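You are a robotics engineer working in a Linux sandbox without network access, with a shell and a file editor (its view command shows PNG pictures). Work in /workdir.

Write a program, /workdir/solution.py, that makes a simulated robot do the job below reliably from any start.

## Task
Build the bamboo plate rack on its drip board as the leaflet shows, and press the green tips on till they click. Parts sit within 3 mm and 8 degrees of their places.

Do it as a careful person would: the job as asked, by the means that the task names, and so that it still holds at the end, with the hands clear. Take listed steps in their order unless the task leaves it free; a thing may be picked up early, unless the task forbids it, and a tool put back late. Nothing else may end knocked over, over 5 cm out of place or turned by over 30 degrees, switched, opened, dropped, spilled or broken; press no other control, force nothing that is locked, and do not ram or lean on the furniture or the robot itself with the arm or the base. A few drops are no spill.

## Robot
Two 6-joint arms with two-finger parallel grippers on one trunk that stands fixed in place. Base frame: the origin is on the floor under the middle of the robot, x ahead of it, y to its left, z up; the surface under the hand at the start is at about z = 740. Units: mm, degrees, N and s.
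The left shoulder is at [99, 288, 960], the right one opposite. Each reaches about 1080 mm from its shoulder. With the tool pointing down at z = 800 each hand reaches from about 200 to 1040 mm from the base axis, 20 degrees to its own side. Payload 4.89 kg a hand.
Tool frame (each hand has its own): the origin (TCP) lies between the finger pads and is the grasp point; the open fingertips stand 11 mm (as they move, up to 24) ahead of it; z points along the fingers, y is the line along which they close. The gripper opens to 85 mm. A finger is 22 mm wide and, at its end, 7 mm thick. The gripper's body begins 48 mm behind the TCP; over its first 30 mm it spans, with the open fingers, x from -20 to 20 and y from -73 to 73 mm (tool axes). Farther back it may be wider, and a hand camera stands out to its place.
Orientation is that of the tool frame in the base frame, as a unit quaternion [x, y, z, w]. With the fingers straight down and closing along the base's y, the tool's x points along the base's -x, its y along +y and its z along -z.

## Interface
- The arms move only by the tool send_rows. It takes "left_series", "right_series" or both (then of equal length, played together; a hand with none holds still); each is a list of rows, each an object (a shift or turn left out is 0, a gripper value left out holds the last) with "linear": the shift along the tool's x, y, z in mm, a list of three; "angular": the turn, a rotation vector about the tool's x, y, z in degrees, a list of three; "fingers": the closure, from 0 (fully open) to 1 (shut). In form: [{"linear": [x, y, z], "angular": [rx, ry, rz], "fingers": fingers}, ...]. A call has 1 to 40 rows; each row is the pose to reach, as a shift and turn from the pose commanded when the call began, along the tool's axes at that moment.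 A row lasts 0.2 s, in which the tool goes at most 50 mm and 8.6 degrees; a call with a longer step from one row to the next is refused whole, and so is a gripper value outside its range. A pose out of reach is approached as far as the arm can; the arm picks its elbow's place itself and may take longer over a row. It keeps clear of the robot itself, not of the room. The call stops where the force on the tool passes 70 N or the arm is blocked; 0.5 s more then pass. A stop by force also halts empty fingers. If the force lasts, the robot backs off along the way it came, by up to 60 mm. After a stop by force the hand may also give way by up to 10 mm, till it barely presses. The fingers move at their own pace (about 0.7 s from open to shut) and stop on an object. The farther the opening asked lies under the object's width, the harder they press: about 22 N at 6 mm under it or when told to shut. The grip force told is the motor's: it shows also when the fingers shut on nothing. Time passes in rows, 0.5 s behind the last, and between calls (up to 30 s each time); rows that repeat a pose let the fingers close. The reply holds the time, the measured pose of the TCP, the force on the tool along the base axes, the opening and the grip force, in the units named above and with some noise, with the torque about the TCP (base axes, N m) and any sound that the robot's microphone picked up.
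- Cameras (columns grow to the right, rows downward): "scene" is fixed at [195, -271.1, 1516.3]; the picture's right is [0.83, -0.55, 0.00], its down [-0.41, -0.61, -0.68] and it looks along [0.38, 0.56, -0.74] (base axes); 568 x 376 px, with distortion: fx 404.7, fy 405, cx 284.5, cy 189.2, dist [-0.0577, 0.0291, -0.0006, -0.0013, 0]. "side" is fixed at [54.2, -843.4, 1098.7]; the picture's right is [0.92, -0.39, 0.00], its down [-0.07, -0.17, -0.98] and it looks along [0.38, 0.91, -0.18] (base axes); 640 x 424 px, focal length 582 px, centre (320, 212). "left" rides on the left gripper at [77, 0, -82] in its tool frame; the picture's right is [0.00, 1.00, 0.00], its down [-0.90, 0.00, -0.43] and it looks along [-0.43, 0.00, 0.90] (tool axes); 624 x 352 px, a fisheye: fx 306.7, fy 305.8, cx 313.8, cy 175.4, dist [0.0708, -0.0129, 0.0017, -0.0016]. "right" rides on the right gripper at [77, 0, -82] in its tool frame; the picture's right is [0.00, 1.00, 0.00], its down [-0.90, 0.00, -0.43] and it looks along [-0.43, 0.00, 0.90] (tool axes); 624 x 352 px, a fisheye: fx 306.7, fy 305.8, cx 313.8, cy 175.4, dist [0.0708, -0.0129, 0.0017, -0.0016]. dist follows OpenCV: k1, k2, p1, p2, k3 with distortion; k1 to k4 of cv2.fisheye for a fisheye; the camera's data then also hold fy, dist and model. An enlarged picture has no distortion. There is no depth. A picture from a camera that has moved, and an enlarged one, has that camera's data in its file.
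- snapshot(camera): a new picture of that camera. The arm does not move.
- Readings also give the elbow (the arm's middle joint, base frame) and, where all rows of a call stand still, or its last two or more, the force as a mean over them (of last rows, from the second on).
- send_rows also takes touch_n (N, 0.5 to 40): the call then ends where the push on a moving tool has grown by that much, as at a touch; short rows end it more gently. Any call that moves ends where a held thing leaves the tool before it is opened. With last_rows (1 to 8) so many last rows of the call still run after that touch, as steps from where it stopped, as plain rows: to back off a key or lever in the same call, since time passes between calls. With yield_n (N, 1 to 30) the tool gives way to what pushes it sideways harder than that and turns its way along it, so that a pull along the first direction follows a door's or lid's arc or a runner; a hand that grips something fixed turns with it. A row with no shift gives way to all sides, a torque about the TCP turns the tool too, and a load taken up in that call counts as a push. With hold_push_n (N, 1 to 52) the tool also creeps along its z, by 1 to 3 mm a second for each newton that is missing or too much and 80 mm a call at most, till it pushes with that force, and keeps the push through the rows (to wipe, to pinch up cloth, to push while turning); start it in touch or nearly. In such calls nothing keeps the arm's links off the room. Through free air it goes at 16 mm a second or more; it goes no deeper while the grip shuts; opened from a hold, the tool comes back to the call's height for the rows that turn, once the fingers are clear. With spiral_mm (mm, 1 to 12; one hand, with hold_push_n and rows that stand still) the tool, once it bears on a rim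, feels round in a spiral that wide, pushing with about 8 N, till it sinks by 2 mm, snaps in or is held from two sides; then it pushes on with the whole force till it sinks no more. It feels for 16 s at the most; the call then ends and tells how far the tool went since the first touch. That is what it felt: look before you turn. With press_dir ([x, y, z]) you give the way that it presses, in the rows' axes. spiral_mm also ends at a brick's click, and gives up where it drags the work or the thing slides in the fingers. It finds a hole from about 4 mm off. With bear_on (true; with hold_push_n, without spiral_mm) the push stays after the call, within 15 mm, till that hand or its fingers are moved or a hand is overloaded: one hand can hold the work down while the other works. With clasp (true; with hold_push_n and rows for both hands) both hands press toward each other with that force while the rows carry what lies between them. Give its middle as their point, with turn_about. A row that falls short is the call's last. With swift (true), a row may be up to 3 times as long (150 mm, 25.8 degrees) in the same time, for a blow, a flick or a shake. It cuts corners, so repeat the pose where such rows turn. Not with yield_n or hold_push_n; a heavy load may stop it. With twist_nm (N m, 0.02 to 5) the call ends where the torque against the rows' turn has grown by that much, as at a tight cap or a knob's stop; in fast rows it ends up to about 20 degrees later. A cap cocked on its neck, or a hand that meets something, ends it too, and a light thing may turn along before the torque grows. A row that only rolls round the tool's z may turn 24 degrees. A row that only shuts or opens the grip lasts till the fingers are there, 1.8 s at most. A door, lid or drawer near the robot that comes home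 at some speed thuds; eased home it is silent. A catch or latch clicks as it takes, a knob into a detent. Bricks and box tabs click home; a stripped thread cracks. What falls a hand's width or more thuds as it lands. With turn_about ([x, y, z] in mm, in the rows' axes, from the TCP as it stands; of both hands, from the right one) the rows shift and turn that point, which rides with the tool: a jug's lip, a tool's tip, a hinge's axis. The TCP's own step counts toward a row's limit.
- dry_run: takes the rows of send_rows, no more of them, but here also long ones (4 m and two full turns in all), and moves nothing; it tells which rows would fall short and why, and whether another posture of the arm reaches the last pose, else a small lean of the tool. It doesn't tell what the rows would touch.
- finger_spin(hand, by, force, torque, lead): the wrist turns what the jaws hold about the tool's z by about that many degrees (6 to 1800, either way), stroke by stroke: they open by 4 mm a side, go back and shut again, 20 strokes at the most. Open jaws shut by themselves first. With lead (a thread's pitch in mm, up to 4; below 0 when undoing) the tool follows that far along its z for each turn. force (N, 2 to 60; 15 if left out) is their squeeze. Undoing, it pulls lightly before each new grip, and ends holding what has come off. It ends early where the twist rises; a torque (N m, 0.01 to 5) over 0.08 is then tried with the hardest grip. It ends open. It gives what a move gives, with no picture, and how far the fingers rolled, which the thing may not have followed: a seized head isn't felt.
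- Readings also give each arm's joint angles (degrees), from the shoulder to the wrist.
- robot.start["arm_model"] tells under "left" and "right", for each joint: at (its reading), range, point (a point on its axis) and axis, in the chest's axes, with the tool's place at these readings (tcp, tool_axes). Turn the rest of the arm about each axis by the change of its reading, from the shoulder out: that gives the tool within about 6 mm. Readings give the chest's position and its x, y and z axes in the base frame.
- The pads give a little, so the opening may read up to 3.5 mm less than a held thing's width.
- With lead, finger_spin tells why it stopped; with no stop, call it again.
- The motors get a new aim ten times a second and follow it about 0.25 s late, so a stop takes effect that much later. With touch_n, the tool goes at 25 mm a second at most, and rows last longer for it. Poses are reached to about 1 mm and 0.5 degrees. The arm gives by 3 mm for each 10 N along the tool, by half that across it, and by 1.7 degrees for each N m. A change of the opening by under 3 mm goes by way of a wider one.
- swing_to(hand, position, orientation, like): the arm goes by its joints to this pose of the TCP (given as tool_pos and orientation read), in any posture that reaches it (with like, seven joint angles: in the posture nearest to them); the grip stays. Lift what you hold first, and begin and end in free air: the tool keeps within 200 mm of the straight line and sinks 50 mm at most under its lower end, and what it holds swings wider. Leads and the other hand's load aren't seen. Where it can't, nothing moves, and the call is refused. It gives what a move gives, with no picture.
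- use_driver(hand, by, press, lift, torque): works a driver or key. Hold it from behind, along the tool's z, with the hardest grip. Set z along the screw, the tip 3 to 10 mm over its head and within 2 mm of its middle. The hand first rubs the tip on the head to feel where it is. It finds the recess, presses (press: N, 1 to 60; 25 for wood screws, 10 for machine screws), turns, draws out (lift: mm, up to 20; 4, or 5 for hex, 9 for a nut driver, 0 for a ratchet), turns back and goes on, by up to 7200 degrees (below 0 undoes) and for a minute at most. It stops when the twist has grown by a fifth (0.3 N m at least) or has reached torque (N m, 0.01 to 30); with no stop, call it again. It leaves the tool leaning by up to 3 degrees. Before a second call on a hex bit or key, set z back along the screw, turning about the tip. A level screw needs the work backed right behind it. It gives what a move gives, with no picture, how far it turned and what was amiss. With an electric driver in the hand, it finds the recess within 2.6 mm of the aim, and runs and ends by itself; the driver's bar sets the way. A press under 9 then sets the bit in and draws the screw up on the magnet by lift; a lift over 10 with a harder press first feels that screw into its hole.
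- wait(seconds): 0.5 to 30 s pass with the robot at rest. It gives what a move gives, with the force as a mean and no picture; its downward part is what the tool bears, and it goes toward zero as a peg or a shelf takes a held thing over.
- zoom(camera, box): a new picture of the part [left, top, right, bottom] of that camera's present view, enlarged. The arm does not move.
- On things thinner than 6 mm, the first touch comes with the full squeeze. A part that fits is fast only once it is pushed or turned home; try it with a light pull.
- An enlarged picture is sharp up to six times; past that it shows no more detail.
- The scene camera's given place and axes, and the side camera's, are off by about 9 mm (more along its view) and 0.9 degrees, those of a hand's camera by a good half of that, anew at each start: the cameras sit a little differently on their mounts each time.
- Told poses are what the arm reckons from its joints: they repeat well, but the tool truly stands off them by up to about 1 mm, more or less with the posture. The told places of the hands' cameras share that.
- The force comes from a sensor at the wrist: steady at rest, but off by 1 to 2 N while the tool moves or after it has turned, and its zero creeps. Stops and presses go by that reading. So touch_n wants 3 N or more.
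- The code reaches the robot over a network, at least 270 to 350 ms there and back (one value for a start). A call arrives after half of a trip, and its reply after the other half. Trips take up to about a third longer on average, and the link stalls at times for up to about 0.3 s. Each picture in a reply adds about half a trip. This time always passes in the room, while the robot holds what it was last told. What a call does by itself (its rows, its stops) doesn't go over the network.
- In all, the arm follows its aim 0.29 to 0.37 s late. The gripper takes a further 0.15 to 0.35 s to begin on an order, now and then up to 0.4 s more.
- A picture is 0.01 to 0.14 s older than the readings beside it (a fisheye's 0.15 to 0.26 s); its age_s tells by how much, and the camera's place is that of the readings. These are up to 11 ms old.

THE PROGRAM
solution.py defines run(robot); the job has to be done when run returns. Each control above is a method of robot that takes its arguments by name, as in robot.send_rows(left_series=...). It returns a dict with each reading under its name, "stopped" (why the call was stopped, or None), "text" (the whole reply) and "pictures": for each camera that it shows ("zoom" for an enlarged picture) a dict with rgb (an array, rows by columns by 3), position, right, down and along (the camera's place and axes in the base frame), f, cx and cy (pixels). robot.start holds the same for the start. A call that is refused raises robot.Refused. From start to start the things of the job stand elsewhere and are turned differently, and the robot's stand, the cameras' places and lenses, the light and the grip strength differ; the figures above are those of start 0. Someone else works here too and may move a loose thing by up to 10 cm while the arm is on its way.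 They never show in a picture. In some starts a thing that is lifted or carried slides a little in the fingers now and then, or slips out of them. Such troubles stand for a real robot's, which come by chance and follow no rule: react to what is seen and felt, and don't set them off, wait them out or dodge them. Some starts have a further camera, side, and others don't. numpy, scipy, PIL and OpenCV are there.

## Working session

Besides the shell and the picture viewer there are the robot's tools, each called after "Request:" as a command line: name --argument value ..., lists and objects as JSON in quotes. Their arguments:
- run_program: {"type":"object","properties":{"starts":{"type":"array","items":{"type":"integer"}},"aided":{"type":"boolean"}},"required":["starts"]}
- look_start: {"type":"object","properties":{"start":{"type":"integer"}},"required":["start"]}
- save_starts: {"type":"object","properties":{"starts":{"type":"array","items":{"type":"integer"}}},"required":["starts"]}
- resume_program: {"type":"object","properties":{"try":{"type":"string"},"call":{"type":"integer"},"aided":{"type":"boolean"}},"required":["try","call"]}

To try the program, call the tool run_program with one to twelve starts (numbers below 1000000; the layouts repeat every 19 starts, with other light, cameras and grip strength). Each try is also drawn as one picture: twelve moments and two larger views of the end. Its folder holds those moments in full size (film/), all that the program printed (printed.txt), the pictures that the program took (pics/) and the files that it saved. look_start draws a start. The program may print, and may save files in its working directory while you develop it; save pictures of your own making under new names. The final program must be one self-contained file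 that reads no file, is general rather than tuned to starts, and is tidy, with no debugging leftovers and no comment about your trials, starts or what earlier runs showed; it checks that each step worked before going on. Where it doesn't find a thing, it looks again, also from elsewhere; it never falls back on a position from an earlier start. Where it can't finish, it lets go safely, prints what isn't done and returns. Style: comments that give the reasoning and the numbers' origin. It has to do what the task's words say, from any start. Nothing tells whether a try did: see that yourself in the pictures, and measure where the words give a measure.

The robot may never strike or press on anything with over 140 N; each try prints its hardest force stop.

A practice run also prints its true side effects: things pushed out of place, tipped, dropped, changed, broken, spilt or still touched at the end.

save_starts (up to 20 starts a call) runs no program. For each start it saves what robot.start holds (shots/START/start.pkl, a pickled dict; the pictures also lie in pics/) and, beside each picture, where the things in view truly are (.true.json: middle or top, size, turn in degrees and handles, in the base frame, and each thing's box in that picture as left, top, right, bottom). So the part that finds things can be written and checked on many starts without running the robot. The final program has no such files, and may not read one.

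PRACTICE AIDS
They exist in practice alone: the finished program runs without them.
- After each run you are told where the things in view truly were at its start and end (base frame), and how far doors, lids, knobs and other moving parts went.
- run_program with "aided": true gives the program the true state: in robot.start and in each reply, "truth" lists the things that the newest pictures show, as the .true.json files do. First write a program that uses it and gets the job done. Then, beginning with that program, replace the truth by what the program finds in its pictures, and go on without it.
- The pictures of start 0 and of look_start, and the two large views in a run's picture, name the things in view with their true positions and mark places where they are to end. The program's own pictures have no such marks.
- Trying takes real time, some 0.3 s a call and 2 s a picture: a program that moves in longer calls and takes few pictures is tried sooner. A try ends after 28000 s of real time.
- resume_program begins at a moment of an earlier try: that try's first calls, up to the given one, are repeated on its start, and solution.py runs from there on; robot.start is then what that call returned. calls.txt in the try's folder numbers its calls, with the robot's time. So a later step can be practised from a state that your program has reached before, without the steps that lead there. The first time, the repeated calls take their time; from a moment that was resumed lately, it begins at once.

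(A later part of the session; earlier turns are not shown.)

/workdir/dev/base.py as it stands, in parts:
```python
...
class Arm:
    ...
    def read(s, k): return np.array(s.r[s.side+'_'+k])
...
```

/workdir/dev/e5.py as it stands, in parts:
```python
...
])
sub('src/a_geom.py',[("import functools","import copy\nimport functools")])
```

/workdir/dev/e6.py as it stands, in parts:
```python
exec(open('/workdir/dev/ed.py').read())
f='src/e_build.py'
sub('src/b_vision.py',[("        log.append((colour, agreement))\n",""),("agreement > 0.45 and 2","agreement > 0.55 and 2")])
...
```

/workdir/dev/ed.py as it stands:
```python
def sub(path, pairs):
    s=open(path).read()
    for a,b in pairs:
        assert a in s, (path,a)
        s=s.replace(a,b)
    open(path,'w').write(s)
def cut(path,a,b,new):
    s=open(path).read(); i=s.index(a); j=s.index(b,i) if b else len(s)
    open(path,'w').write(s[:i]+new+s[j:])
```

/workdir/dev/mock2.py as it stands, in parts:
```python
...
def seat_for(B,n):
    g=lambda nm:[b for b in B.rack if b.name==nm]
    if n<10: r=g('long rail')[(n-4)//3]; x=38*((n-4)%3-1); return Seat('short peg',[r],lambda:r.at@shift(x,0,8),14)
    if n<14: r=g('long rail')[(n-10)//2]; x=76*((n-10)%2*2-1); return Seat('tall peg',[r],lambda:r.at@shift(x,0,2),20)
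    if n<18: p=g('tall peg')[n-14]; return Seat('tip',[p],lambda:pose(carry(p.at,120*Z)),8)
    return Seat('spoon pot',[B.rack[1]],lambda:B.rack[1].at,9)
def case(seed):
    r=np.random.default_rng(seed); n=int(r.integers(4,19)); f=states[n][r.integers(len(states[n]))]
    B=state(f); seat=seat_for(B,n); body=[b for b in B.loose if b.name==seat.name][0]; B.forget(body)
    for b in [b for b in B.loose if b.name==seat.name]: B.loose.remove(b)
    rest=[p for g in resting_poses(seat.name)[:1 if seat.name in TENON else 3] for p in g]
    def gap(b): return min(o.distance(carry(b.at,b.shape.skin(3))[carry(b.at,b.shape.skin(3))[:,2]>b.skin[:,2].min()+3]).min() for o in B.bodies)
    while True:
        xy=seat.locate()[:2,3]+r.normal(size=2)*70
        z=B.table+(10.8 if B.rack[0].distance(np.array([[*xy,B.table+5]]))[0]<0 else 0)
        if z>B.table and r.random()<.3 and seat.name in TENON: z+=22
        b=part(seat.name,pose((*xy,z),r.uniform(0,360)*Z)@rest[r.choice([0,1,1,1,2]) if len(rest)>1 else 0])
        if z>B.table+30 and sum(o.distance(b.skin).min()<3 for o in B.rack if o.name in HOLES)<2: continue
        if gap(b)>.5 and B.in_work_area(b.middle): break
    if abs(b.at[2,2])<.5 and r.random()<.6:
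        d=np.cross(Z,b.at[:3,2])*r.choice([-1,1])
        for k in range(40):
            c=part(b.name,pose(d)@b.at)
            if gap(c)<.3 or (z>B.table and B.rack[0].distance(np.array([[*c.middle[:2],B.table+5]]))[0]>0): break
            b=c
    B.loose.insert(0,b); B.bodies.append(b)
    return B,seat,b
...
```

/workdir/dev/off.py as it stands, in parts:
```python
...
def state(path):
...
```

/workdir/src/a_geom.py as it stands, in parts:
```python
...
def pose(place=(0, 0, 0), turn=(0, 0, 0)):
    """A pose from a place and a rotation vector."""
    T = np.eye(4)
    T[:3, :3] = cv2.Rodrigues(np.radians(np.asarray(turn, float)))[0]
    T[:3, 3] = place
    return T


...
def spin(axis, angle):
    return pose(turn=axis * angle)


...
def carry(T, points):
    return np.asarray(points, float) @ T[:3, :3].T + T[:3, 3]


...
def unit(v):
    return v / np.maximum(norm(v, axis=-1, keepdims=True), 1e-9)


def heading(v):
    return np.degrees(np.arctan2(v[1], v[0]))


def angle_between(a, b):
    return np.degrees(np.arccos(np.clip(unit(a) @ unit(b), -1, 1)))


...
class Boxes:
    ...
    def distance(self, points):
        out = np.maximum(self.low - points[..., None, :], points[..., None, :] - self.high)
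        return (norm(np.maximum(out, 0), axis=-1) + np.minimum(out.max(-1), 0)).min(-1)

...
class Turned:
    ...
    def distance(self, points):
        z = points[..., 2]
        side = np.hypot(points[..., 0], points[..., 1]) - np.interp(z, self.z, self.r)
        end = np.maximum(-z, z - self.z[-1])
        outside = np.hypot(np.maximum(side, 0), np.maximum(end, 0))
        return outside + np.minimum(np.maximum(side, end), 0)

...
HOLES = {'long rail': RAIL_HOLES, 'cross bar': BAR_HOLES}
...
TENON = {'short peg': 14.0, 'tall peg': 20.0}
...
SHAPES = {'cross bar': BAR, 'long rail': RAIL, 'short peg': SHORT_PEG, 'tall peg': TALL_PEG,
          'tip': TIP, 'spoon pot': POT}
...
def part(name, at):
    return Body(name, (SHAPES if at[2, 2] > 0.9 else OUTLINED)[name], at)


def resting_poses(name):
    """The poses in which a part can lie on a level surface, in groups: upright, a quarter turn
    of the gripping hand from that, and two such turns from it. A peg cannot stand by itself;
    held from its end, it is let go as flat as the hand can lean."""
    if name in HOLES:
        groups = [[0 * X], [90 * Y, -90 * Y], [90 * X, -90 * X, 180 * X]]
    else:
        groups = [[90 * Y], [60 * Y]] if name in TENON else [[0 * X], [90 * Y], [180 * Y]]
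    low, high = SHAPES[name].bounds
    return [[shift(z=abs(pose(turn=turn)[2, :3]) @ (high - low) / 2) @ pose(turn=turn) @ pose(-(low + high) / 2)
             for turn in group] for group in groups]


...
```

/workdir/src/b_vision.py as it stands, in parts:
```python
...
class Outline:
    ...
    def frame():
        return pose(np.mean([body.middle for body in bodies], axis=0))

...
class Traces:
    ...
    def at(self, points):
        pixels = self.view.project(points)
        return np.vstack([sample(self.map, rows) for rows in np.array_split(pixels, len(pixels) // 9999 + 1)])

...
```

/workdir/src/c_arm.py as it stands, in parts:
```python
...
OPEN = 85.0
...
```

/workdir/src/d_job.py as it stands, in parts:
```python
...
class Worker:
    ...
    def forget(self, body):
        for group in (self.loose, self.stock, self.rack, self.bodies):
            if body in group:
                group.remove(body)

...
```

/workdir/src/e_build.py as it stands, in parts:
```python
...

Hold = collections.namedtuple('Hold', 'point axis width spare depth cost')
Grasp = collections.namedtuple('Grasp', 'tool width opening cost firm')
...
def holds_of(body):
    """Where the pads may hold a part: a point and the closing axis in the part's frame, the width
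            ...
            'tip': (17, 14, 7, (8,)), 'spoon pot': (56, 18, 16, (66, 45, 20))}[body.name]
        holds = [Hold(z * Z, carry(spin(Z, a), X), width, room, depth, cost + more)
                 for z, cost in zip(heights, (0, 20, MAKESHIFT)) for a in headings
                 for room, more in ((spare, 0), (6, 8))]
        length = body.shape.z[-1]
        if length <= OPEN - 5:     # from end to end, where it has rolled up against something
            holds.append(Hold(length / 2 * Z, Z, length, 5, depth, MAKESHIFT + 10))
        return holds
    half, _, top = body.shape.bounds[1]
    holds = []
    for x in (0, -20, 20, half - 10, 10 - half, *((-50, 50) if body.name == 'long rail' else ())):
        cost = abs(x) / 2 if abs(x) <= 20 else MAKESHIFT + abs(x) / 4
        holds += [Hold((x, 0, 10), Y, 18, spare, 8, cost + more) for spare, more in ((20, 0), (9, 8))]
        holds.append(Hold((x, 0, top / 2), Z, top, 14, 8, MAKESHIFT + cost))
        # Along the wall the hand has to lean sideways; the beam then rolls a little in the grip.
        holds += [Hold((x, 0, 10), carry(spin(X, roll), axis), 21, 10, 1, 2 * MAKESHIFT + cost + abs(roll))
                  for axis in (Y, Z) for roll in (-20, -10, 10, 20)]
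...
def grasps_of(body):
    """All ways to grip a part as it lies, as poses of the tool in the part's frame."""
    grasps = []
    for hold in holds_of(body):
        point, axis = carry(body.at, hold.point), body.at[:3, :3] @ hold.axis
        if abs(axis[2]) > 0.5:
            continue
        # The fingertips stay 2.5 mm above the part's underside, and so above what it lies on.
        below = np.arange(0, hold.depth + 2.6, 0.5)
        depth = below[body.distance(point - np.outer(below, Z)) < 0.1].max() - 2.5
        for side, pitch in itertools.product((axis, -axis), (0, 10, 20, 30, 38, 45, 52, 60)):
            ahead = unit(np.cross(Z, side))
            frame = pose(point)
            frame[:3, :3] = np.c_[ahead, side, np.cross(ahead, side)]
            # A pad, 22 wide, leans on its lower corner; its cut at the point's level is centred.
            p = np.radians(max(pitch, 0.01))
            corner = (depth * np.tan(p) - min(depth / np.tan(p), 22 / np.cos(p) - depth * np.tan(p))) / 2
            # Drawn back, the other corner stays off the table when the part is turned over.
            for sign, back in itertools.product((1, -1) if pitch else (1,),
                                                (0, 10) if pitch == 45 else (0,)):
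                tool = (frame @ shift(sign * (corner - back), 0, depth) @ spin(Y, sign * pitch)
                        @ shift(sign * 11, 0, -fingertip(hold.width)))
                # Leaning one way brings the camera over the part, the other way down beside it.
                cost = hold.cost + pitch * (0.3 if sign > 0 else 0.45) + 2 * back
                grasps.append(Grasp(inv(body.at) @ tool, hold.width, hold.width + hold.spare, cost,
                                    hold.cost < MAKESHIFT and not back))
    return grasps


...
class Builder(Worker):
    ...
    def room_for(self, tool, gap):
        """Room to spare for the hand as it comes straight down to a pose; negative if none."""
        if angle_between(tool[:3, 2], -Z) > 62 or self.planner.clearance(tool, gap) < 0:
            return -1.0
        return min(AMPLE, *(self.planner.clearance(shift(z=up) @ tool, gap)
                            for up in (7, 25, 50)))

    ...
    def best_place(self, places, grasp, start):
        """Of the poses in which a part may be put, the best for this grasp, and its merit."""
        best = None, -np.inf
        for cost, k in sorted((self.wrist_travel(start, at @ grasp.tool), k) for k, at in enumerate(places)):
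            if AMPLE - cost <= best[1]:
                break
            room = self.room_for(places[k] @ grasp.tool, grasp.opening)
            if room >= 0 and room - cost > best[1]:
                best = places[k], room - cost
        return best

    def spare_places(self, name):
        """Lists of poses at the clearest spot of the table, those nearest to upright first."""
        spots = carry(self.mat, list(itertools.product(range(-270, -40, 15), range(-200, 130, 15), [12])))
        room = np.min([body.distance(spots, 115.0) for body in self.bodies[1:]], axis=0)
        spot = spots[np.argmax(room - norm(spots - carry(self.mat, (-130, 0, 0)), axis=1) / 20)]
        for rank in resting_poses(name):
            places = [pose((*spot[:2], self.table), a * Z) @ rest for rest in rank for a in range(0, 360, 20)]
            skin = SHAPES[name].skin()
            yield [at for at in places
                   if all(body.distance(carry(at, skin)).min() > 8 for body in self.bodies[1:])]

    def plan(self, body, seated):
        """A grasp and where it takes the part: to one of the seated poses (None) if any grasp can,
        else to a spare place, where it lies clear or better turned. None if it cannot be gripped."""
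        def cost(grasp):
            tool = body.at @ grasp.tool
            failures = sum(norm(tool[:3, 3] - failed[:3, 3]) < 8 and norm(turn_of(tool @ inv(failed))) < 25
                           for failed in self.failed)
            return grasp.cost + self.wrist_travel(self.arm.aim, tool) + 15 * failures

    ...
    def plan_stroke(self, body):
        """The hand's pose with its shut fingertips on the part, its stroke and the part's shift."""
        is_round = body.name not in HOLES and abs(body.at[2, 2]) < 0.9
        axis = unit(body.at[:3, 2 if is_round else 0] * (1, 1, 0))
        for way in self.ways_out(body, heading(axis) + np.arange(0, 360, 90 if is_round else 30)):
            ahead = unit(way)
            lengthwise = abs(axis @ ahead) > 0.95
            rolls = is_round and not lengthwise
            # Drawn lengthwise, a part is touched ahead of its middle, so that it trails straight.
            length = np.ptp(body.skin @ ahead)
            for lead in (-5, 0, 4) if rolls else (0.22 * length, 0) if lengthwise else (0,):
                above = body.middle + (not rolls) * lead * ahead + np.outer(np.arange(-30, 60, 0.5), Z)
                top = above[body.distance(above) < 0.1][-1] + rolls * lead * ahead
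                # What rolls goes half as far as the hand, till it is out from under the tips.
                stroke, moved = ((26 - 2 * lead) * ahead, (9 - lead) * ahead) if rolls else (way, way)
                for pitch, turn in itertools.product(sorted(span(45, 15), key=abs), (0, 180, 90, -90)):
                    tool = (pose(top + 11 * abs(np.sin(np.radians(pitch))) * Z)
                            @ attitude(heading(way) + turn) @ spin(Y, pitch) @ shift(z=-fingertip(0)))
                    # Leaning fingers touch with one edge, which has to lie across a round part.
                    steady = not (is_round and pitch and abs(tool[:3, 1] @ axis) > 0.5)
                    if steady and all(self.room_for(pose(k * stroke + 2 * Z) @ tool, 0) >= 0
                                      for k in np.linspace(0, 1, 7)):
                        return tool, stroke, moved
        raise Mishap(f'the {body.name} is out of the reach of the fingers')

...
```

View /tmp/b.png

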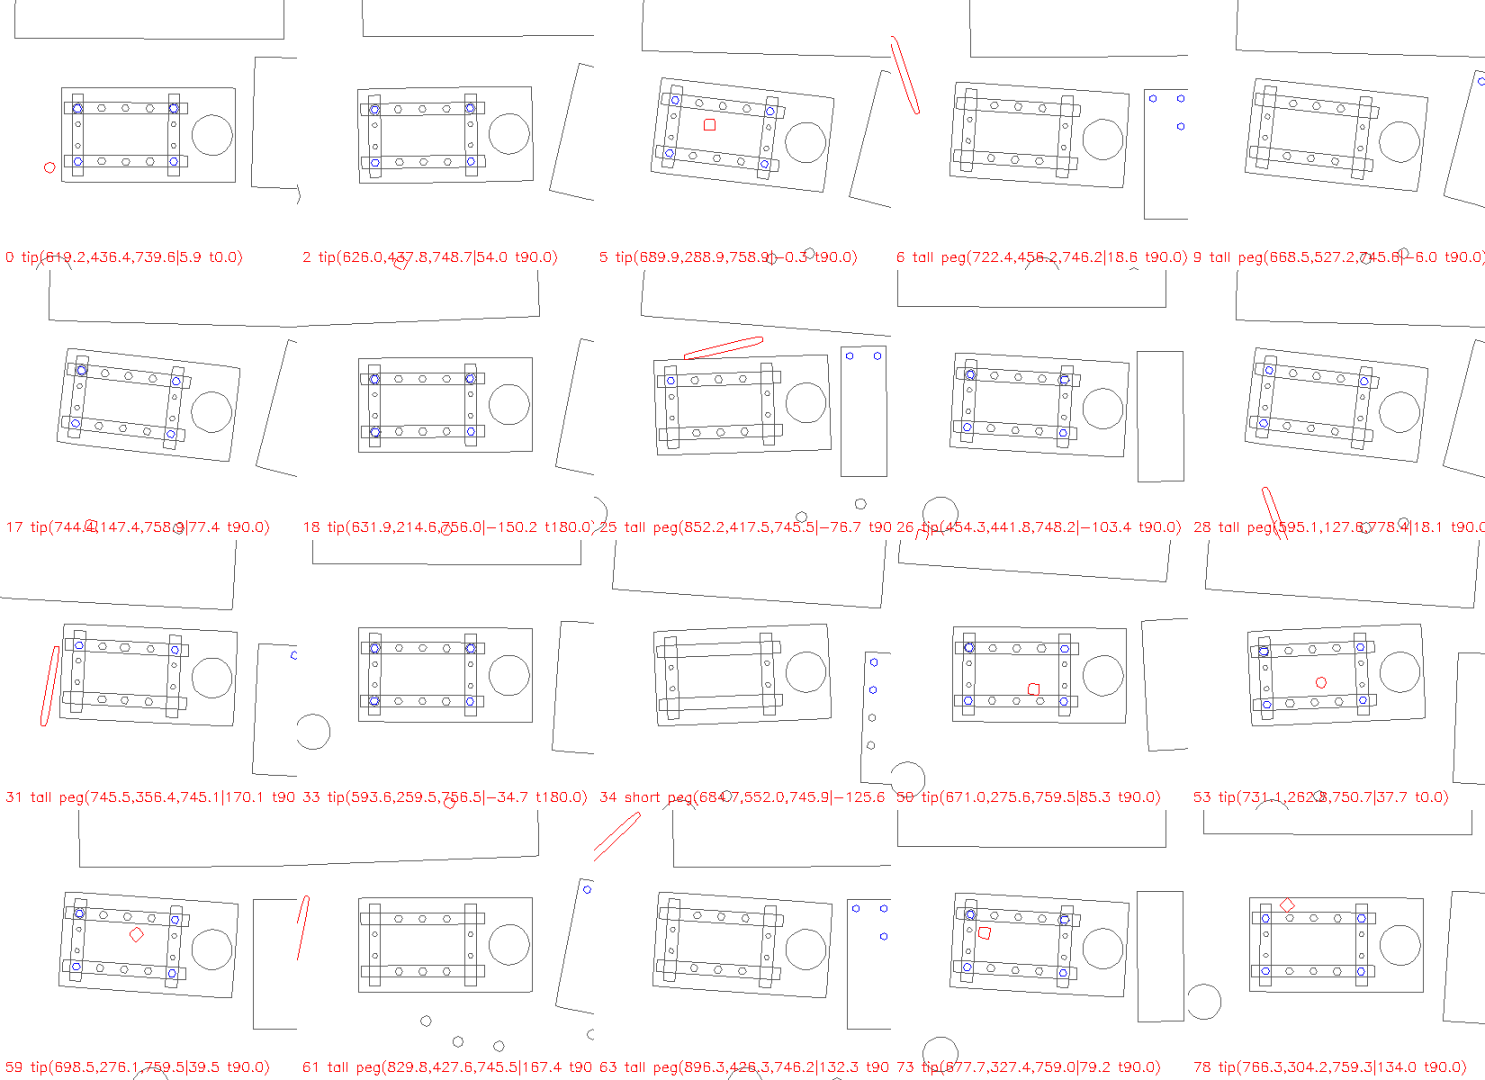

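```bash
cd /workdir && cat > dev/e7.py <<'E'
exec(open('/workdir/dev/ed.py').read())
f='src/e_build.py'
cut(f,'Hold = collections','    half, _, top = body','''# Where the pads may hold a part: a point and the closing axis in the part's frame, the width there,
# how much wider the fingers come, and how far under the point they may reach.
Hold = collections.namedtuple('Hold', 'point axis width spare depth cost')
# tool is the hand's pose in the part's frame; turn spins a round part to suit the hand.
Grasp = collections.namedtuple('Grasp', 'tool turn width opening cost firm')
MAKESHIFT = 30         # a hold of this cost only serves to bring a part to a better place
AMPLE = 8.0            # room to spare beyond this is no better


def round_holds(body):
    width, spare, depth, heights = {
        'short peg': (12, 12, 16, (63, 45, 25)), 'tall peg': (12, 12, 13, (104, 70, 35)),
        'tip': (17, 14, 7, (8,)), 'spoon pot': (56, 18, 16, (66, 45, 20))}[body.name]
    up, length = body.at[2, :3], body.shape.z[-1]
    lying = abs(up[2]) < 0.9
    axes = [unit(np.cross(Z, up))] if lying else [carry(spin(Z, a), X) for a in range(0, 180, 15)]
    holds = []
    for (z, cost), axis in itertools.product(zip(heights, (0, 20, MAKESHIFT)), axes):
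        holds += [Hold(z * Z, axis, width, spare, depth, cost), Hold(z * Z, axis, width, 6, depth, cost + 8)]
        # Along the wall the hand has to lean sideways, with one fingertip close to the table.
        holds += [Hold(z * Z, carry(spin(Z, roll), axis), width, 5, width / 8, MAKESHIFT + cost + abs(roll))
                  for roll in (-15, -8, 8, 15) if lying]
    if lying and length <= OPEN - 5:       # from end to end, where it has rolled up against something
        holds.append(Hold(length / 2 * Z, Z, length, 5, depth, MAKESHIFT + 10))
    if lying and body.name == 'tip':       # askew, it turns in the closing fingers
        holds += [Hold(8 * Z, carry(spin(up, a), Z), 19, 10, depth, 2 * MAKESHIFT)
                  for a in range(15, 180, 15) if a != 90]
    return holds


def beam_holds(body):
''')
sub(f,[('''    """All ways to grip a part as it lies, as poses of the tool in the part's frame."""
    grasps = []
    for hold in holds_of(body):''','''    """All ways to grip a part as it lies."""
    grasps = []
    for hold in beam_holds(body) if body.name in HOLES else round_holds(body):'''),
('''        for side, pitch in itertools.product((axis''','''        level = hold.axis if abs(body.at[2, 2]) >= 0.9 else np.cross(Z, body.at[2, :3])
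        turn = spin(Z, 0 if body.name in HOLES else 90 - heading(level))
        for side, pitch in itertools.product((axis'''),
("Grasp(inv(body.at) @ tool, hold.width,","Grasp(inv(body.at) @ tool, turn, hold.width,"),
("        best = None, -np.inf\n        for cost, k","        best, places = (None, -np.inf), [at @ grasp.turn for at in places]\n        for cost, k"),
('''        for rank in resting_poses(name):
            places = [pose((*spot[:2], self.table), a * Z) @ rest for rest in rank for a in range(0, 360, 20)]
            skin = SHAPES[name].skin()
            yield [at for at in places
                   if all(body.distance(carry(at, skin)).min() > 8 for body in self.bodies[1:])]
''','''        for rank in resting_poses(name):
            places = []
            for rest in rank:
                # A round part on its side has to be gripped from its top end to be stood up again.
                onward = [grasp for grasp in grasps_of(part(name, rest))
                          if name in HOLES or abs(rest[2, 2]) > 0.1
                          or abs(angle_between(grasp.tool[:3, 2], -Z) - (30 if name in TENON else 45)) < 0.1]
                for turn in range(0, 360, 20):
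                    body = part(name, pose((*spot[:2], self.table), turn * Z) @ rest)
                    if (all(other.distance(body.skin).min() > 8 for other in self.bodies[1:])
                            and any(self.room_for(body.at @ grasp.tool, grasp.opening) >= 0 for grasp in onward)):
                        places.append(body.at)
            yield places
''')])
sub('src/a_geom.py',[("[[90 * Y], [60 * Y]] if name in TENON else [[0 * X], [90 * Y], [180 * Y]]","[lying, [60 * Y, -60 * Y]] if name in TENON else [[0 * X], lying, [180 * Y]]"),
("    if name in HOLES:\n        groups = [[0 * X], [90 * Y, -90 * Y],","    lying = [90 * Y, -90 * Y]\n    if name in HOLES:\n        groups = [[0 * X], lying,"),("lying = [90","quarter = [90"),("[lying, [60","[quarter, [60"),("[0 * X], lying,","[0 * X], quarter,")])
sub('dev/mock2.py',[("    B=state(f); seat=seat_for(B,n); body=[b for b in B.loose if b.name==seat.name][0]; B.forget(body)","    B=state(f); seat=seat_for(B,n); [B.forget(x) for x in [b for b in B.loose if b.name==seat.name][:1]]")])
E
python3 dev/e7.py; rm /tmp/fail_*; export OMP_NUM_THREADS=1 OPENBLAS_NUM_THREADS=1; (timeout 500 python3 dev/mock2.py 0,2,5,6,9,17,18,25,26,28 > /tmp/m0.txt 2>&1 & timeout 500 python3 dev/mock2.py 31,33,34,50,53,59,61,63,73,78 > /tmp/m1.txt 2>&1; wait);  cat /tmp/m0.txt /tmp/m1.txt | sed 's/is out of the reach of the fingers/OOR/' | cut -c1-200
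```

```text
0 FAIL tip(619.2,436.4,739.6|5.9 t0.0) 13s {'the tip OOR': 1}
2 ok tip(626.0,437.8,748.7|54.0 t90.0) 6s {'put down tip': 1}
5 ok tip(689.9,288.9,758.9|-0.3 t90.0) 4s {'put down tip': 1}
Traceback (most recent call last):
  File "/workdir/dev/mock2.py", line 39, in <module>
    B,seat,b=case(seed); mock(B); t=time.time(); out=io.StringIO(); d=desc(b); n=[0]
             ~~~~^^^^^^
  File "/workdir/dev/mock2.py", line 21, in case
    b=part(seat.name,pose((*xy,z),r.uniform(0,360)*Z)@rest[r.choice([0,1,1,1,2]) if len(rest)>1 else 0])
                                                      ~~~~^^^^^^^^^^^^^^^^^^^^^^^^^^^^^^^^^^^^^^^^^^^^^
IndexError: list index out of range
31 ok tall peg(626.3,417.8,745.1|170.1 t90.0) 4s {'put down tall peg': 1}
33 ok tip(564.1,231.3,748.5|145.3 t90.0) 8s {'put down tip': 1}
34 ok short peg(717.2,528.8,745.9|-125.6 t90.0) 1s 
50 FAIL tip(671.0,275.6,759.5|85.3 t90.0) 6s {'the tip OOR': 1}
53 FAIL tip(731.1,262.8,750.7|37.7 t0.0) 8s {'the tip OOR': 1}
59 ok tip(698.5,276.1,759.5|39.5 t90.0) 4s {'put down tip': 1}
Traceback (most recent call last):
  File "/workdir/dev/mock2.py", line 39, in <module>
    B,seat,b=case(seed); mock(B); t=time.time(); out=io.StringIO(); d=desc(b); n=[0]
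             ~~~~^^^^^^
  File "/workdir/dev/mock2.py", line 21, in case
    b=part(seat.name,pose((*xy,z),r.uniform(0,360)*Z)@rest[r.choice([0,1,1,1,2]) if len(rest)>1 else 0])
                                                      ~~~~^^^^^^^^^^^^^^^^^^^^^^^^^^^^^^^^^^^^^^^^^^^^^
IndexError: list index out of range
```

```bash
cd /workdir && wc -l src/*.py dev/*.py && cat dev/build.sh && cat dev/mock2.py
```

```text
   316 src/a_geom.py
   465 src/b_vision.py
   225 src/c_arm.py
   335 src/d_job.py
   587 src/e_build.py
    61 dev/base.py
    13 dev/cal0.py
    52 dev/cal1.py
   101 dev/debug.py
    37 dev/drop.py
     5 dev/dump.py
    40 dev/e1.py
   129 dev/e2.py
   183 dev/e3.py
    63 dev/e4.py
    29 dev/e5.py
    63 dev/e6.py
    66 dev/e7.py
     9 dev/ed.py
    21 dev/exp1.py
    38 dev/meas.py
    59 dev/mock.py
    48 dev/mock2.py
    13 dev/mont.py
    45 dev/off.py
     1 dev/stop4.py
    21 dev/t1.py
    17 dev/t10.py
    27 dev/t11.py
    19 dev/t12.py
    11 dev/t13.py
    18 dev/t14.py
     7 dev/t15.py
     8 dev/t16.py
     7 dev/t17.py
    17 dev/t18.py
    16 dev/t19.py
    28 dev/t2.py
    33 dev/t20.py
     8 dev/t21.py
    17 dev/t22.py
    12 dev/t23.py
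     6 dev/t3.py
    16 dev/t4.py
    45 dev/t5.py
    33 dev/t6.py
    23 dev/t7.py
    17 dev/t8.py
    14 dev/t9.py
    15 dev/tile.py
    13 dev/tr.py
    14 dev/tr2.py
    11 dev/v1.py
    31 dev/v2.py
     1 dev/x.py
  3509 total
#!/bin/bash
# build.sh [final] [extra files]
cd /workdir
if [ "$1" = final ]; then cat src/[a-z]_*.py > solution.py; else cat src/[a-z]_*.py dev/debug.py "$@" > solution.py; fi
python3 -m py_compile solution.py
# kinematic test: a part lies somewhere near the rack; can it be set in?
__name__='x'; exec(open('/workdir/dev/mock.py').read())
states=collections.defaultdict(list)
for f in sorted(glob.glob('runs/01[79]*/dbg/state_*.st')): states[int(os.path.basename(f)[6:8])].append(f)
def seat_for(B,n):
    g=lambda nm:[b for b in B.rack if b.name==nm]
    if n<10: r=g('long rail')[(n-4)//3]; x=38*((n-4)%3-1); return Seat('short peg',[r],lambda:r.at@shift(x,0,8),14)
    if n<14: r=g('long rail')[(n-10)//2]; x=76*((n-10)%2*2-1); return Seat('tall peg',[r],lambda:r.at@shift(x,0,2),20)
    if n<18: p=g('tall peg')[n-14]; return Seat('tip',[p],lambda:pose(carry(p.at,120*Z)),8)
    return Seat('spoon pot',[B.rack[1]],lambda:B.rack[1].at,9)
def case(seed):
    r=np.random.default_rng(seed); n=int(r.integers(4,19)); f=states[n][r.integers(len(states[n]))]
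    B=state(f); seat=seat_for(B,n); [B.forget(x) for x in [b for b in B.loose if b.name==seat.name][:1]]
    for b in [b for b in B.loose if b.name==seat.name]: B.loose.remove(b)
    rest=[p for g in resting_poses(seat.name)[:1 if seat.name in TENON else 3] for p in g]
    def gap(b): return min(o.distance(carry(b.at,b.shape.skin(3))[carry(b.at,b.shape.skin(3))[:,2]>b.skin[:,2].min()+3]).min() for o in B.bodies)
    while True:
        xy=seat.locate()[:2,3]+r.normal(size=2)*70
        z=B.table+(10.8 if B.rack[0].distance(np.array([[*xy,B.table+5]]))[0]<0 else 0)
        if z>B.table and r.random()<.3 and seat.name in TENON: z+=22
        b=part(seat.name,pose((*xy,z),r.uniform(0,360)*Z)@rest[r.choice([0,1,1,1,2]) if len(rest)>1 else 0])
        if z>B.table+30 and sum(o.distance(b.skin).min()<3 for o in B.rack if o.name in HOLES)<2: continue
        if gap(b)>.5 and B.in_work_area(b.middle): break
    if abs(b.at[2,2])<.5 and r.random()<.6:
        d=np.cross(Z,b.at[:3,2])*r.choice([-1,1])
        for k in range(40):
            c=part(b.name,pose(d)@b.at)
            if gap(c)<.3 or (z>B.table and B.rack[0].distance(np.array([[*c.middle[:2],B.table+5]]))[0]>0): break
            b=c
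    B.loose.insert(0,b); B.bodies.append(b)
    return B,seat,b
def top(B,b,title=''):
    im=np.full((300,330,3),255,np.uint8); c=B.rack[0].middle
    def px(p): return np.c_[165-(p[:,1]-c[1])*.7,150-(p[:,0]-c[0])*.7].astype(np.int32)
    w=px(carry(B.mat,[(0,325,0)]))[0,0]; cv2.line(im,(int(w),0),(int(w),400),(0,0,0),2)
    for o in B.bodies[1:]+[b]: cv2.polylines(im,[cv2.convexHull(px(o.skin))],True,(0,0,255) if o is b else (255,0,0) if o.name=='tall peg' else (90,90,90),1)
    cv2.putText(im,title,(5,290),0,.5,(0,0,255)); return im
for seed in (range(int(sys.argv[1]),int(sys.argv[2])) if len(sys.argv)==3 else map(int,sys.argv[1].split(',')) if len(sys.argv)==2 else ()):
    B,seat,b=case(seed); mock(B); t=time.time(); out=io.StringIO(); d=desc(b); n=[0]
    rec=B.recover
    def rc(m):
        rec(m); n[0]+='reach' in str(m)
        if n[0]: raise GiveUp('x')
    B.recover=rc
    with contextlib.redirect_stdout(out):
        try: B.install(seat); res='ok'
        except (GiveUp,Mishap) as e: res='FAIL'; cv2.imwrite(f'/tmp/fail_{seed}.png',top(B,b,f'{seed} {d}'))
    print(seed,res,d,f'{time.time()-t:.0f}s',dict(collections.Counter(l.replace('Trying again: ','') for l in out.getvalue().splitlines())) or '',flush=True)
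```

```bash
cd /workdir && cat src/a_geom.py
```

```text
"""Builds the bamboo plate rack on its drip board, in the leaflet's order.

The left hand does all the work. Its camera is calibrated first; then each part is found,
gripped, measured in the fingers, set over its measured place, felt home and checked.
Units are mm, degrees and N. A pose is a 4 x 4 matrix; a part's origin is the middle of its foot.
"""
import collections
import contextlib
import copy
import functools
import itertools

import cv2
import numpy as np
from numpy.linalg import inv, norm
from scipy.optimize import least_squares
from scipy.spatial.transform import Rotation

X, Y, Z = np.eye(3)


# ---------------------------------------------------------------- poses

def pose(place=(0, 0, 0), turn=(0, 0, 0)):
    """A pose from a place and a rotation vector."""
    T = np.eye(4)
    T[:3, :3] = cv2.Rodrigues(np.radians(np.asarray(turn, float)))[0]
    T[:3, 3] = place
    return T


def shift(x=0.0, y=0.0, z=0.0):
    return pose((x, y, z))


def spin(axis, angle):
    return pose(turn=axis * angle)


def turn_of(T):
    return Rotation.from_matrix(T[:3, :3]).as_rotvec(degrees=True)


def carry(T, points):
    return np.asarray(points, float) @ T[:3, :3].T + T[:3, 3]


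def carry_all(poses, points):
    return points @ poses[:, :3, :3].transpose(0, 2, 1) + poses[:, None, :3, 3]


def unit(v):
    return v / np.maximum(norm(v, axis=-1, keepdims=True), 1e-9)


def heading(v):
    return np.degrees(np.arctan2(v[1], v[0]))


def angle_between(a, b):
    return np.degrees(np.arccos(np.clip(unit(a) @ unit(b), -1, 1)))


def wrap(angle):
    return (angle + 180) % 360 - 180


def span(reach, step):
    """Values from -reach to reach, with 0 among them."""
    return np.linspace(-reach, reach, 2 * int(np.ceil(reach / step)) + 1)


# ---------------------------------------------------------------- shapes
# An edge is sampled as rows of six numbers: a point and the edge's direction there.

def circle(middle, radius, count=24):
    a = np.linspace(0, 2 * np.pi, count, endpoint=False)
    out = np.c_[np.cos(a), np.sin(a), 0 * a]
    return np.c_[middle + radius * out, np.cross(Z, out)]


def segment(a, b, step):
    a, b = np.array(a, float), np.array(b, float)
    count = max(1, round(norm(b - a) / step))
    along = (np.arange(count)[:, None] + 0.5) / count
    return np.c_[a + along * (b - a), np.tile(unit(b - a), (count, 1))]


def rectangle(half_x, half_y, z, corner, step):
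    """The straight parts of a rectangle with rounded corners."""
    x, y = half_x - corner, half_y - corner
    return np.vstack([segment((-x, s * half_y, z), (x, s * half_y, z), step) for s in (-1, 1)]
                     + [segment((s * half_x, -y, z), (s * half_x, y, z), step) for s in (-1, 1)])


def prism(half_side):
    """The edges of a beam 18 wide, from the corners (x, z) of one half of its side."""
    side = half_side + [(-x, z) for x, z in half_side[::-1]]
    return np.vstack([segment((x, -9, z), (x, 9, z), 3) for x, z in side]
                     + [segment((a[0], y, a[1]), (b[0], y, b[1]), 4)
                        for a, b in zip(side, side[1:] + side[:1]) for y in (-9, 9)])


class Boxes:
    """A solid of boxes (x0, x1, y0, y1, z0, z1), with the edges that show well in a picture."""

    def __init__(self, boxes, edges=()):
        boxes = np.array(boxes, float).reshape(-1, 3, 2)
        self.low, self.high = boxes.min(2), boxes.max(2)
        self.bounds = self.low.min(0), self.high.max(0)
        self.lines = np.vstack([np.zeros((0, 6)), *edges])

    def distance(self, points):
        out = np.maximum(self.low - points[..., None, :], points[..., None, :] - self.high)
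        return (norm(np.maximum(out, 0), axis=-1) + np.minimum(out.max(-1), 0)).min(-1)

    def edges(self, eye):
        return self.lines

    @functools.lru_cache(64)
    def skin(self, step=9.0):
        """Points all over the surface, closer together than a peg is thick."""
        points = []
        for low, high in zip(self.low, self.high):
            axes = [np.linspace(a, b, int(np.ceil((b - a) / step)) + 1) for a, b in zip(low, high)]
            grid = np.stack(np.meshgrid(*axes), -1).reshape(-1, 3)
            points.append(grid[((grid == low) | (grid == high)).any(1)])
        return np.vstack(points)


class Turned:
    """A solid turned about z, given by (z, radius) from its foot to its top."""

    def __init__(self, profile, edges=()):
        self.z, self.r = np.array(profile, float).T
        radius = self.r.max()
        self.bounds = np.array([-radius, -radius, 0]), np.array([radius, radius, self.z[-1]])
        self.lines = np.vstack([np.zeros((0, 6)), *edges])
        # Outward normals (radial, z) of the foot, of each cone between two rims, and of the top.
        cones = unit(np.c_[np.diff(self.z), -np.diff(self.r)])
        self.normals = np.vstack([(0, -1), cones, (0, 1)])

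    def distance(self, points):
        z = points[..., 2]
        side = np.hypot(points[..., 0], points[..., 1]) - np.interp(z, self.z, self.r)
        end = np.maximum(-z, z - self.z[-1])
        outside = np.hypot(np.maximum(side, 0), np.maximum(end, 0))
        return outside + np.minimum(np.maximum(side, end), 0)

    def edges(self, eye):
        """The outline as seen from eye, and the rims that are creased enough to show."""
        lines = [self.lines]
        for i, (z, r) in enumerate(zip(self.z, self.r)):
            rim = circle(z * Z, r, 24 if r < 15 else 60)
            sight = eye - rim[:, :3]
            outward = (sight[:, :2] * rim[:, :2]).sum(1) / r
            below, above = (np.c_[outward, sight[:, 2]] @ self.normals[i:i + 2].T > 0).T
            creased = self.normals[i] @ self.normals[i + 1] < 0.75
            lines.append(rim[below | above if creased else below ^ above])
        for i, (radial, upward) in enumerate(self.normals[1:-1]):
            # A cone's outline runs where its normal is square to the line of sight.
            cosine = ((radial * self.r[i] + upward * (self.z[i] - eye[2]))
                      / max(radial * norm(eye[:2]), 1e-9))
            if abs(cosine) < 1 and self.z[i + 1] - self.z[i] > 1:
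                for a in np.radians(heading(eye)) + np.arccos(cosine) * np.array([-1, 1]):
                    ends = [(self.r[k] * np.cos(a), self.r[k] * np.sin(a), self.z[k])
                            for k in (i, i + 1)]
                    lines.append(segment(*ends, max(1.2, (self.z[i + 1] - self.z[i]) / 24)))
        return np.vstack(lines)

    @functools.lru_cache(64)
    def skin(self, step=9.0):
        heights = np.r_[self.z, np.arange(step, self.z[-1], step)]
        return np.vstack([circle(z * Z, r, max(6, int(r)))[:, :3]
                          for z, r in zip(heights, np.interp(heights, self.z, self.r))])


class Body:
    """A thing in the room: its shape and where it is believed to be."""

    def __init__(self, name, shape, at):
        self.name, self.shape, self.at = name, shape, at

    @property
    def middle(self):
        return carry(self.at, np.add(*self.shape.bounds) / 2)

    @property
    def skin(self):
        return carry(self.at, self.shape.skin())

    def edges(self, eye):
        local = self.shape.edges(carry(inv(self.at), eye))
        return np.c_[carry(self.at, local[:, :3]), local[:, 3:] @ self.at[:3, :3].T]

    def distance(self, points, far=40.0):
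        """Distance of each point from the surface, negative inside, and far at the most."""
        local = (points - self.at[:3, 3]) @ self.at[:3, :3]
        low, high = self.shape.bounds
        near = ((local > low - far) & (local < high + far)).all(-1)
        result = np.full(near.shape, far)
        if near.any():
            result[near] = np.minimum(self.shape.distance(local[near]), far)
        return result


# The kit's dimensions, measured in close-up pictures. All holes are 8.4 wide, for tenons and
# pins of 8; the half-laps are 18.6 wide, for wood of 18.
HOLE_RADIUS = 4.2
BAR_HOLES = np.array([(-42, 0, 10), (-17, 0, 20), (17, 0, 20), (42, 0, 10)], float)
RAIL_HOLES = np.array([(38 * k, 0, 22) for k in range(-2, 3)], float)
HOLES = {'long rail': RAIL_HOLES, 'cross bar': BAR_HOLES}
BOARD_TOP = 10.8
PIN_ROWS = (-112.0, 40.0)      # along the board, from its middle toward the ring
RING_AT = 101.0
PEG_PITCH = 44.0               # in the block that the pegs come in
BLOCK_TOP = 24.0
TENON = {'short peg': 14.0, 'tall peg': 20.0}
WOODEN = (*HOLES, *TENON)

HOLE = Boxes([(-5, 5, -5, 5, -1, 0)], [circle(0 * Z, HOLE_RADIUS)])
BAR_BOXES = [(-65, 65, -9, 9, 0, 10), (-32.7, 32.7, -9, 9, 0, 20),
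             (-65, -51.3, -9, 9, 0, 20), (51.3, 65, -9, 9, 0, 20)]
RAIL_BOXES = [(-98, 98, -9, 9, 10, 22), (-66.7, 66.7, -9, 9, 0, 22),
              (-98, -85.3, -9, 9, 0, 22), (85.3, 98, -9, 9, 0, 22)]
BAR = Boxes(BAR_BOXES, [circle(hole, HOLE_RADIUS) for hole in BAR_HOLES])
RAIL = Boxes(RAIL_BOXES, [circle(hole, HOLE_RADIUS) for hole in RAIL_HOLES])
SHORT_PEG = Turned([(0, 2.8), (1.2, 4), (13.99, 4), (14, 6), (75, 6), (78, 5), (80, 0.5)])
TALL_PEG = Turned([(0, 2.8), (1.2, 4), (19.99, 4), (20, 6), (120, 6), (120.01, 4), (126.6, 4),
                   (128, 2.8)])
TIP = Turned([(0, 8.5), (13, 8.5), (16.5, 7)], [circle(0 * Z, HOLE_RADIUS)])
POT = Turned([(0, 27.85), (85, 27.85)], [circle(85 * Z, 25.7, 60)])
PIN = Turned([(0, 4), (7.5, 4), (9, 2.8)])
RING = Turned([(0, 31.9), (8.3, 31.9)], [circle(8.3 * Z, 28.6, 60)])
# The board's rim is rounded, so its edge shows 1 mm under its top.
BOARD = Boxes([(-137.7, 137.7, -74.7, 74.7, 0, 9.9)], [rectangle(137.7, 74.7, 9.9, 18, 5)])
BLOCK = Boxes([(-103, 103, -36, 36, 0, BLOCK_TOP)], [rectangle(103, 36, BLOCK_TOP, 6, 5)])
# The leaflet lies in its own x-y plane, from its lower edge up; it leans back by 30 degrees.
LEAFLET = Boxes([(0, 306, -213, 213, -8, 0)],
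                [segment((0, -210, 0), (0, 210, 0), 8)]
                + [segment((5, y, 0), (150, y, 0), 6) for y in (-212, 212)])
LEAFLET_LEAN = shift(z=2) @ spin(Y, -60)
MAT = Boxes([(-174, 174, -299, 299, 0, 0)], [rectangle(174, 299, 0, 25, 8)])

SHAPES = {'cross bar': BAR, 'long rail': RAIL, 'short peg': SHORT_PEG, 'tall peg': TALL_PEG,
          'tip': TIP, 'spoon pot': POT}
# An upright beam is measured best by its holes alone; lying any other way it needs all its edges.
OUTLINED = {**SHAPES, 'cross bar': Boxes(BAR_BOXES, [
    BAR.lines, prism([(32.7, 20), (32.7, 10), (51.3, 10), (51.3, 20), (65, 20), (65, 0)]),
    *(circle(x * X, HOLE_RADIUS) for x in BAR_HOLES[:, 0])]), 'long rail': Boxes(RAIL_BOXES, [
        RAIL.lines, prism([(66.7, 0), (66.7, 10), (85.3, 10), (85.3, 0), (98, 0), (98, 22)]),
        *(circle(x * X + 10 * Z, HOLE_RADIUS) for x in (-76, 76))])}
COUNTS = {'cross bar': 2, 'long rail': 2, 'short peg': 6, 'tall peg': 4, 'tip': 4, 'spoon pot': 1}


def part(name, at):
    return Body(name, (SHAPES if at[2, 2] > 0.9 else OUTLINED)[name], at)


def resting_poses(name):
    """The poses in which a part can lie on a level surface, in groups: upright, a quarter turn
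    of the gripping hand from that, and two such turns from it. A peg cannot stand by itself;
    held from its end, it is let go as flat as the hand can lean."""
    quarter = [90 * Y, -90 * Y]
    if name in HOLES:
        groups = [[0 * X], quarter, [90 * X, -90 * X, 180 * X]]
    else:
        groups = [quarter, [60 * Y, -60 * Y]] if name in TENON else [[0 * X], quarter, [180 * Y]]
    low, high = SHAPES[name].bounds
    return [[shift(z=abs(pose(turn=turn)[2, :3]) @ (high - low) / 2) @ pose(turn=turn) @ pose(-(low + high) / 2)
             for turn in group] for group in groups]


def board_set(at):
    """The drip board, its ring and its four pins."""
    return ([Body('board', BOARD, at), Body('ring', RING, at @ shift(RING_AT, 0, BOARD_TOP))]
            + [Body('pin', PIN, at @ shift(x, y, BOARD_TOP)) for x in PIN_ROWS for y in (-17, 17)])


def block_set(at):
    """The peg block and its pegs, which stand on their shoulders in two rows."""
    names = ['short peg'] * 3 + ['tall peg'] * 2
    return [Body('block', BLOCK, at)] + [
        part(name, at @ shift((k - 2) * PEG_PITCH, side * PEG_PITCH / 2, BLOCK_TOP - TENON[name]))
        for k, name in enumerate(names) for side in (1, -1)]


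def fingertip(gap):
    """How far the fingertips stand ahead of the TCP: they swing on links of 57 mm,
    from 24 mm when shut to 11 mm when open."""
    return 24 - 57 + np.sqrt(57 ** 2 - (gap / 2 - 6) ** 2)


def hand_shape(gap):
    """The gripper in the tool frame, from side views of it."""
    g, tip = gap / 2, fingertip(gap)
    knuckle = 63 + gap / 8
    boxes = [(-20, 20, -42, 42, -100, -48),       # palm
             (-38, 38, -27, 27, -200, -98), (-27, 27, -38, 38, -200, -98),    # round body
             (-55, -30, -18, 18, -120, -80),      # box on its back
             (64, 99, -13, 13, -113, -80), (38, 70, -6, 6, -125, -100)]       # camera and stalk
    for s in (-1, 1):
        boxes += [(-11, 11, s * g, s * (g + 7), tip - 38, tip),               # pad
                  (-8, 8, s * g, s * (g + 13), tip - 42, tip - 6),            # finger
                  (-14, 14, s * g, s * (g + 31), tip - 58, tip - 41),         # its joint
                  (-20, 20, s * g, s * (g + 31 + knuckle) / 2, -55, tip - 52),
                  (-20, 20, s * 20, s * knuckle, -92, -52)]
    return Boxes(boxes)


@functools.cache
def hand_skin(gap):
    """Points on the gripper, each with the room that it is to keep: 2 mm for the fingers, which
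    are placed by sight, and 6 mm for the rest."""
    skin = hand_shape(gap).skin()
    return np.c_[skin, np.where(skin[:, 2] > fingertip(gap) - 40, 2, 6)]
```

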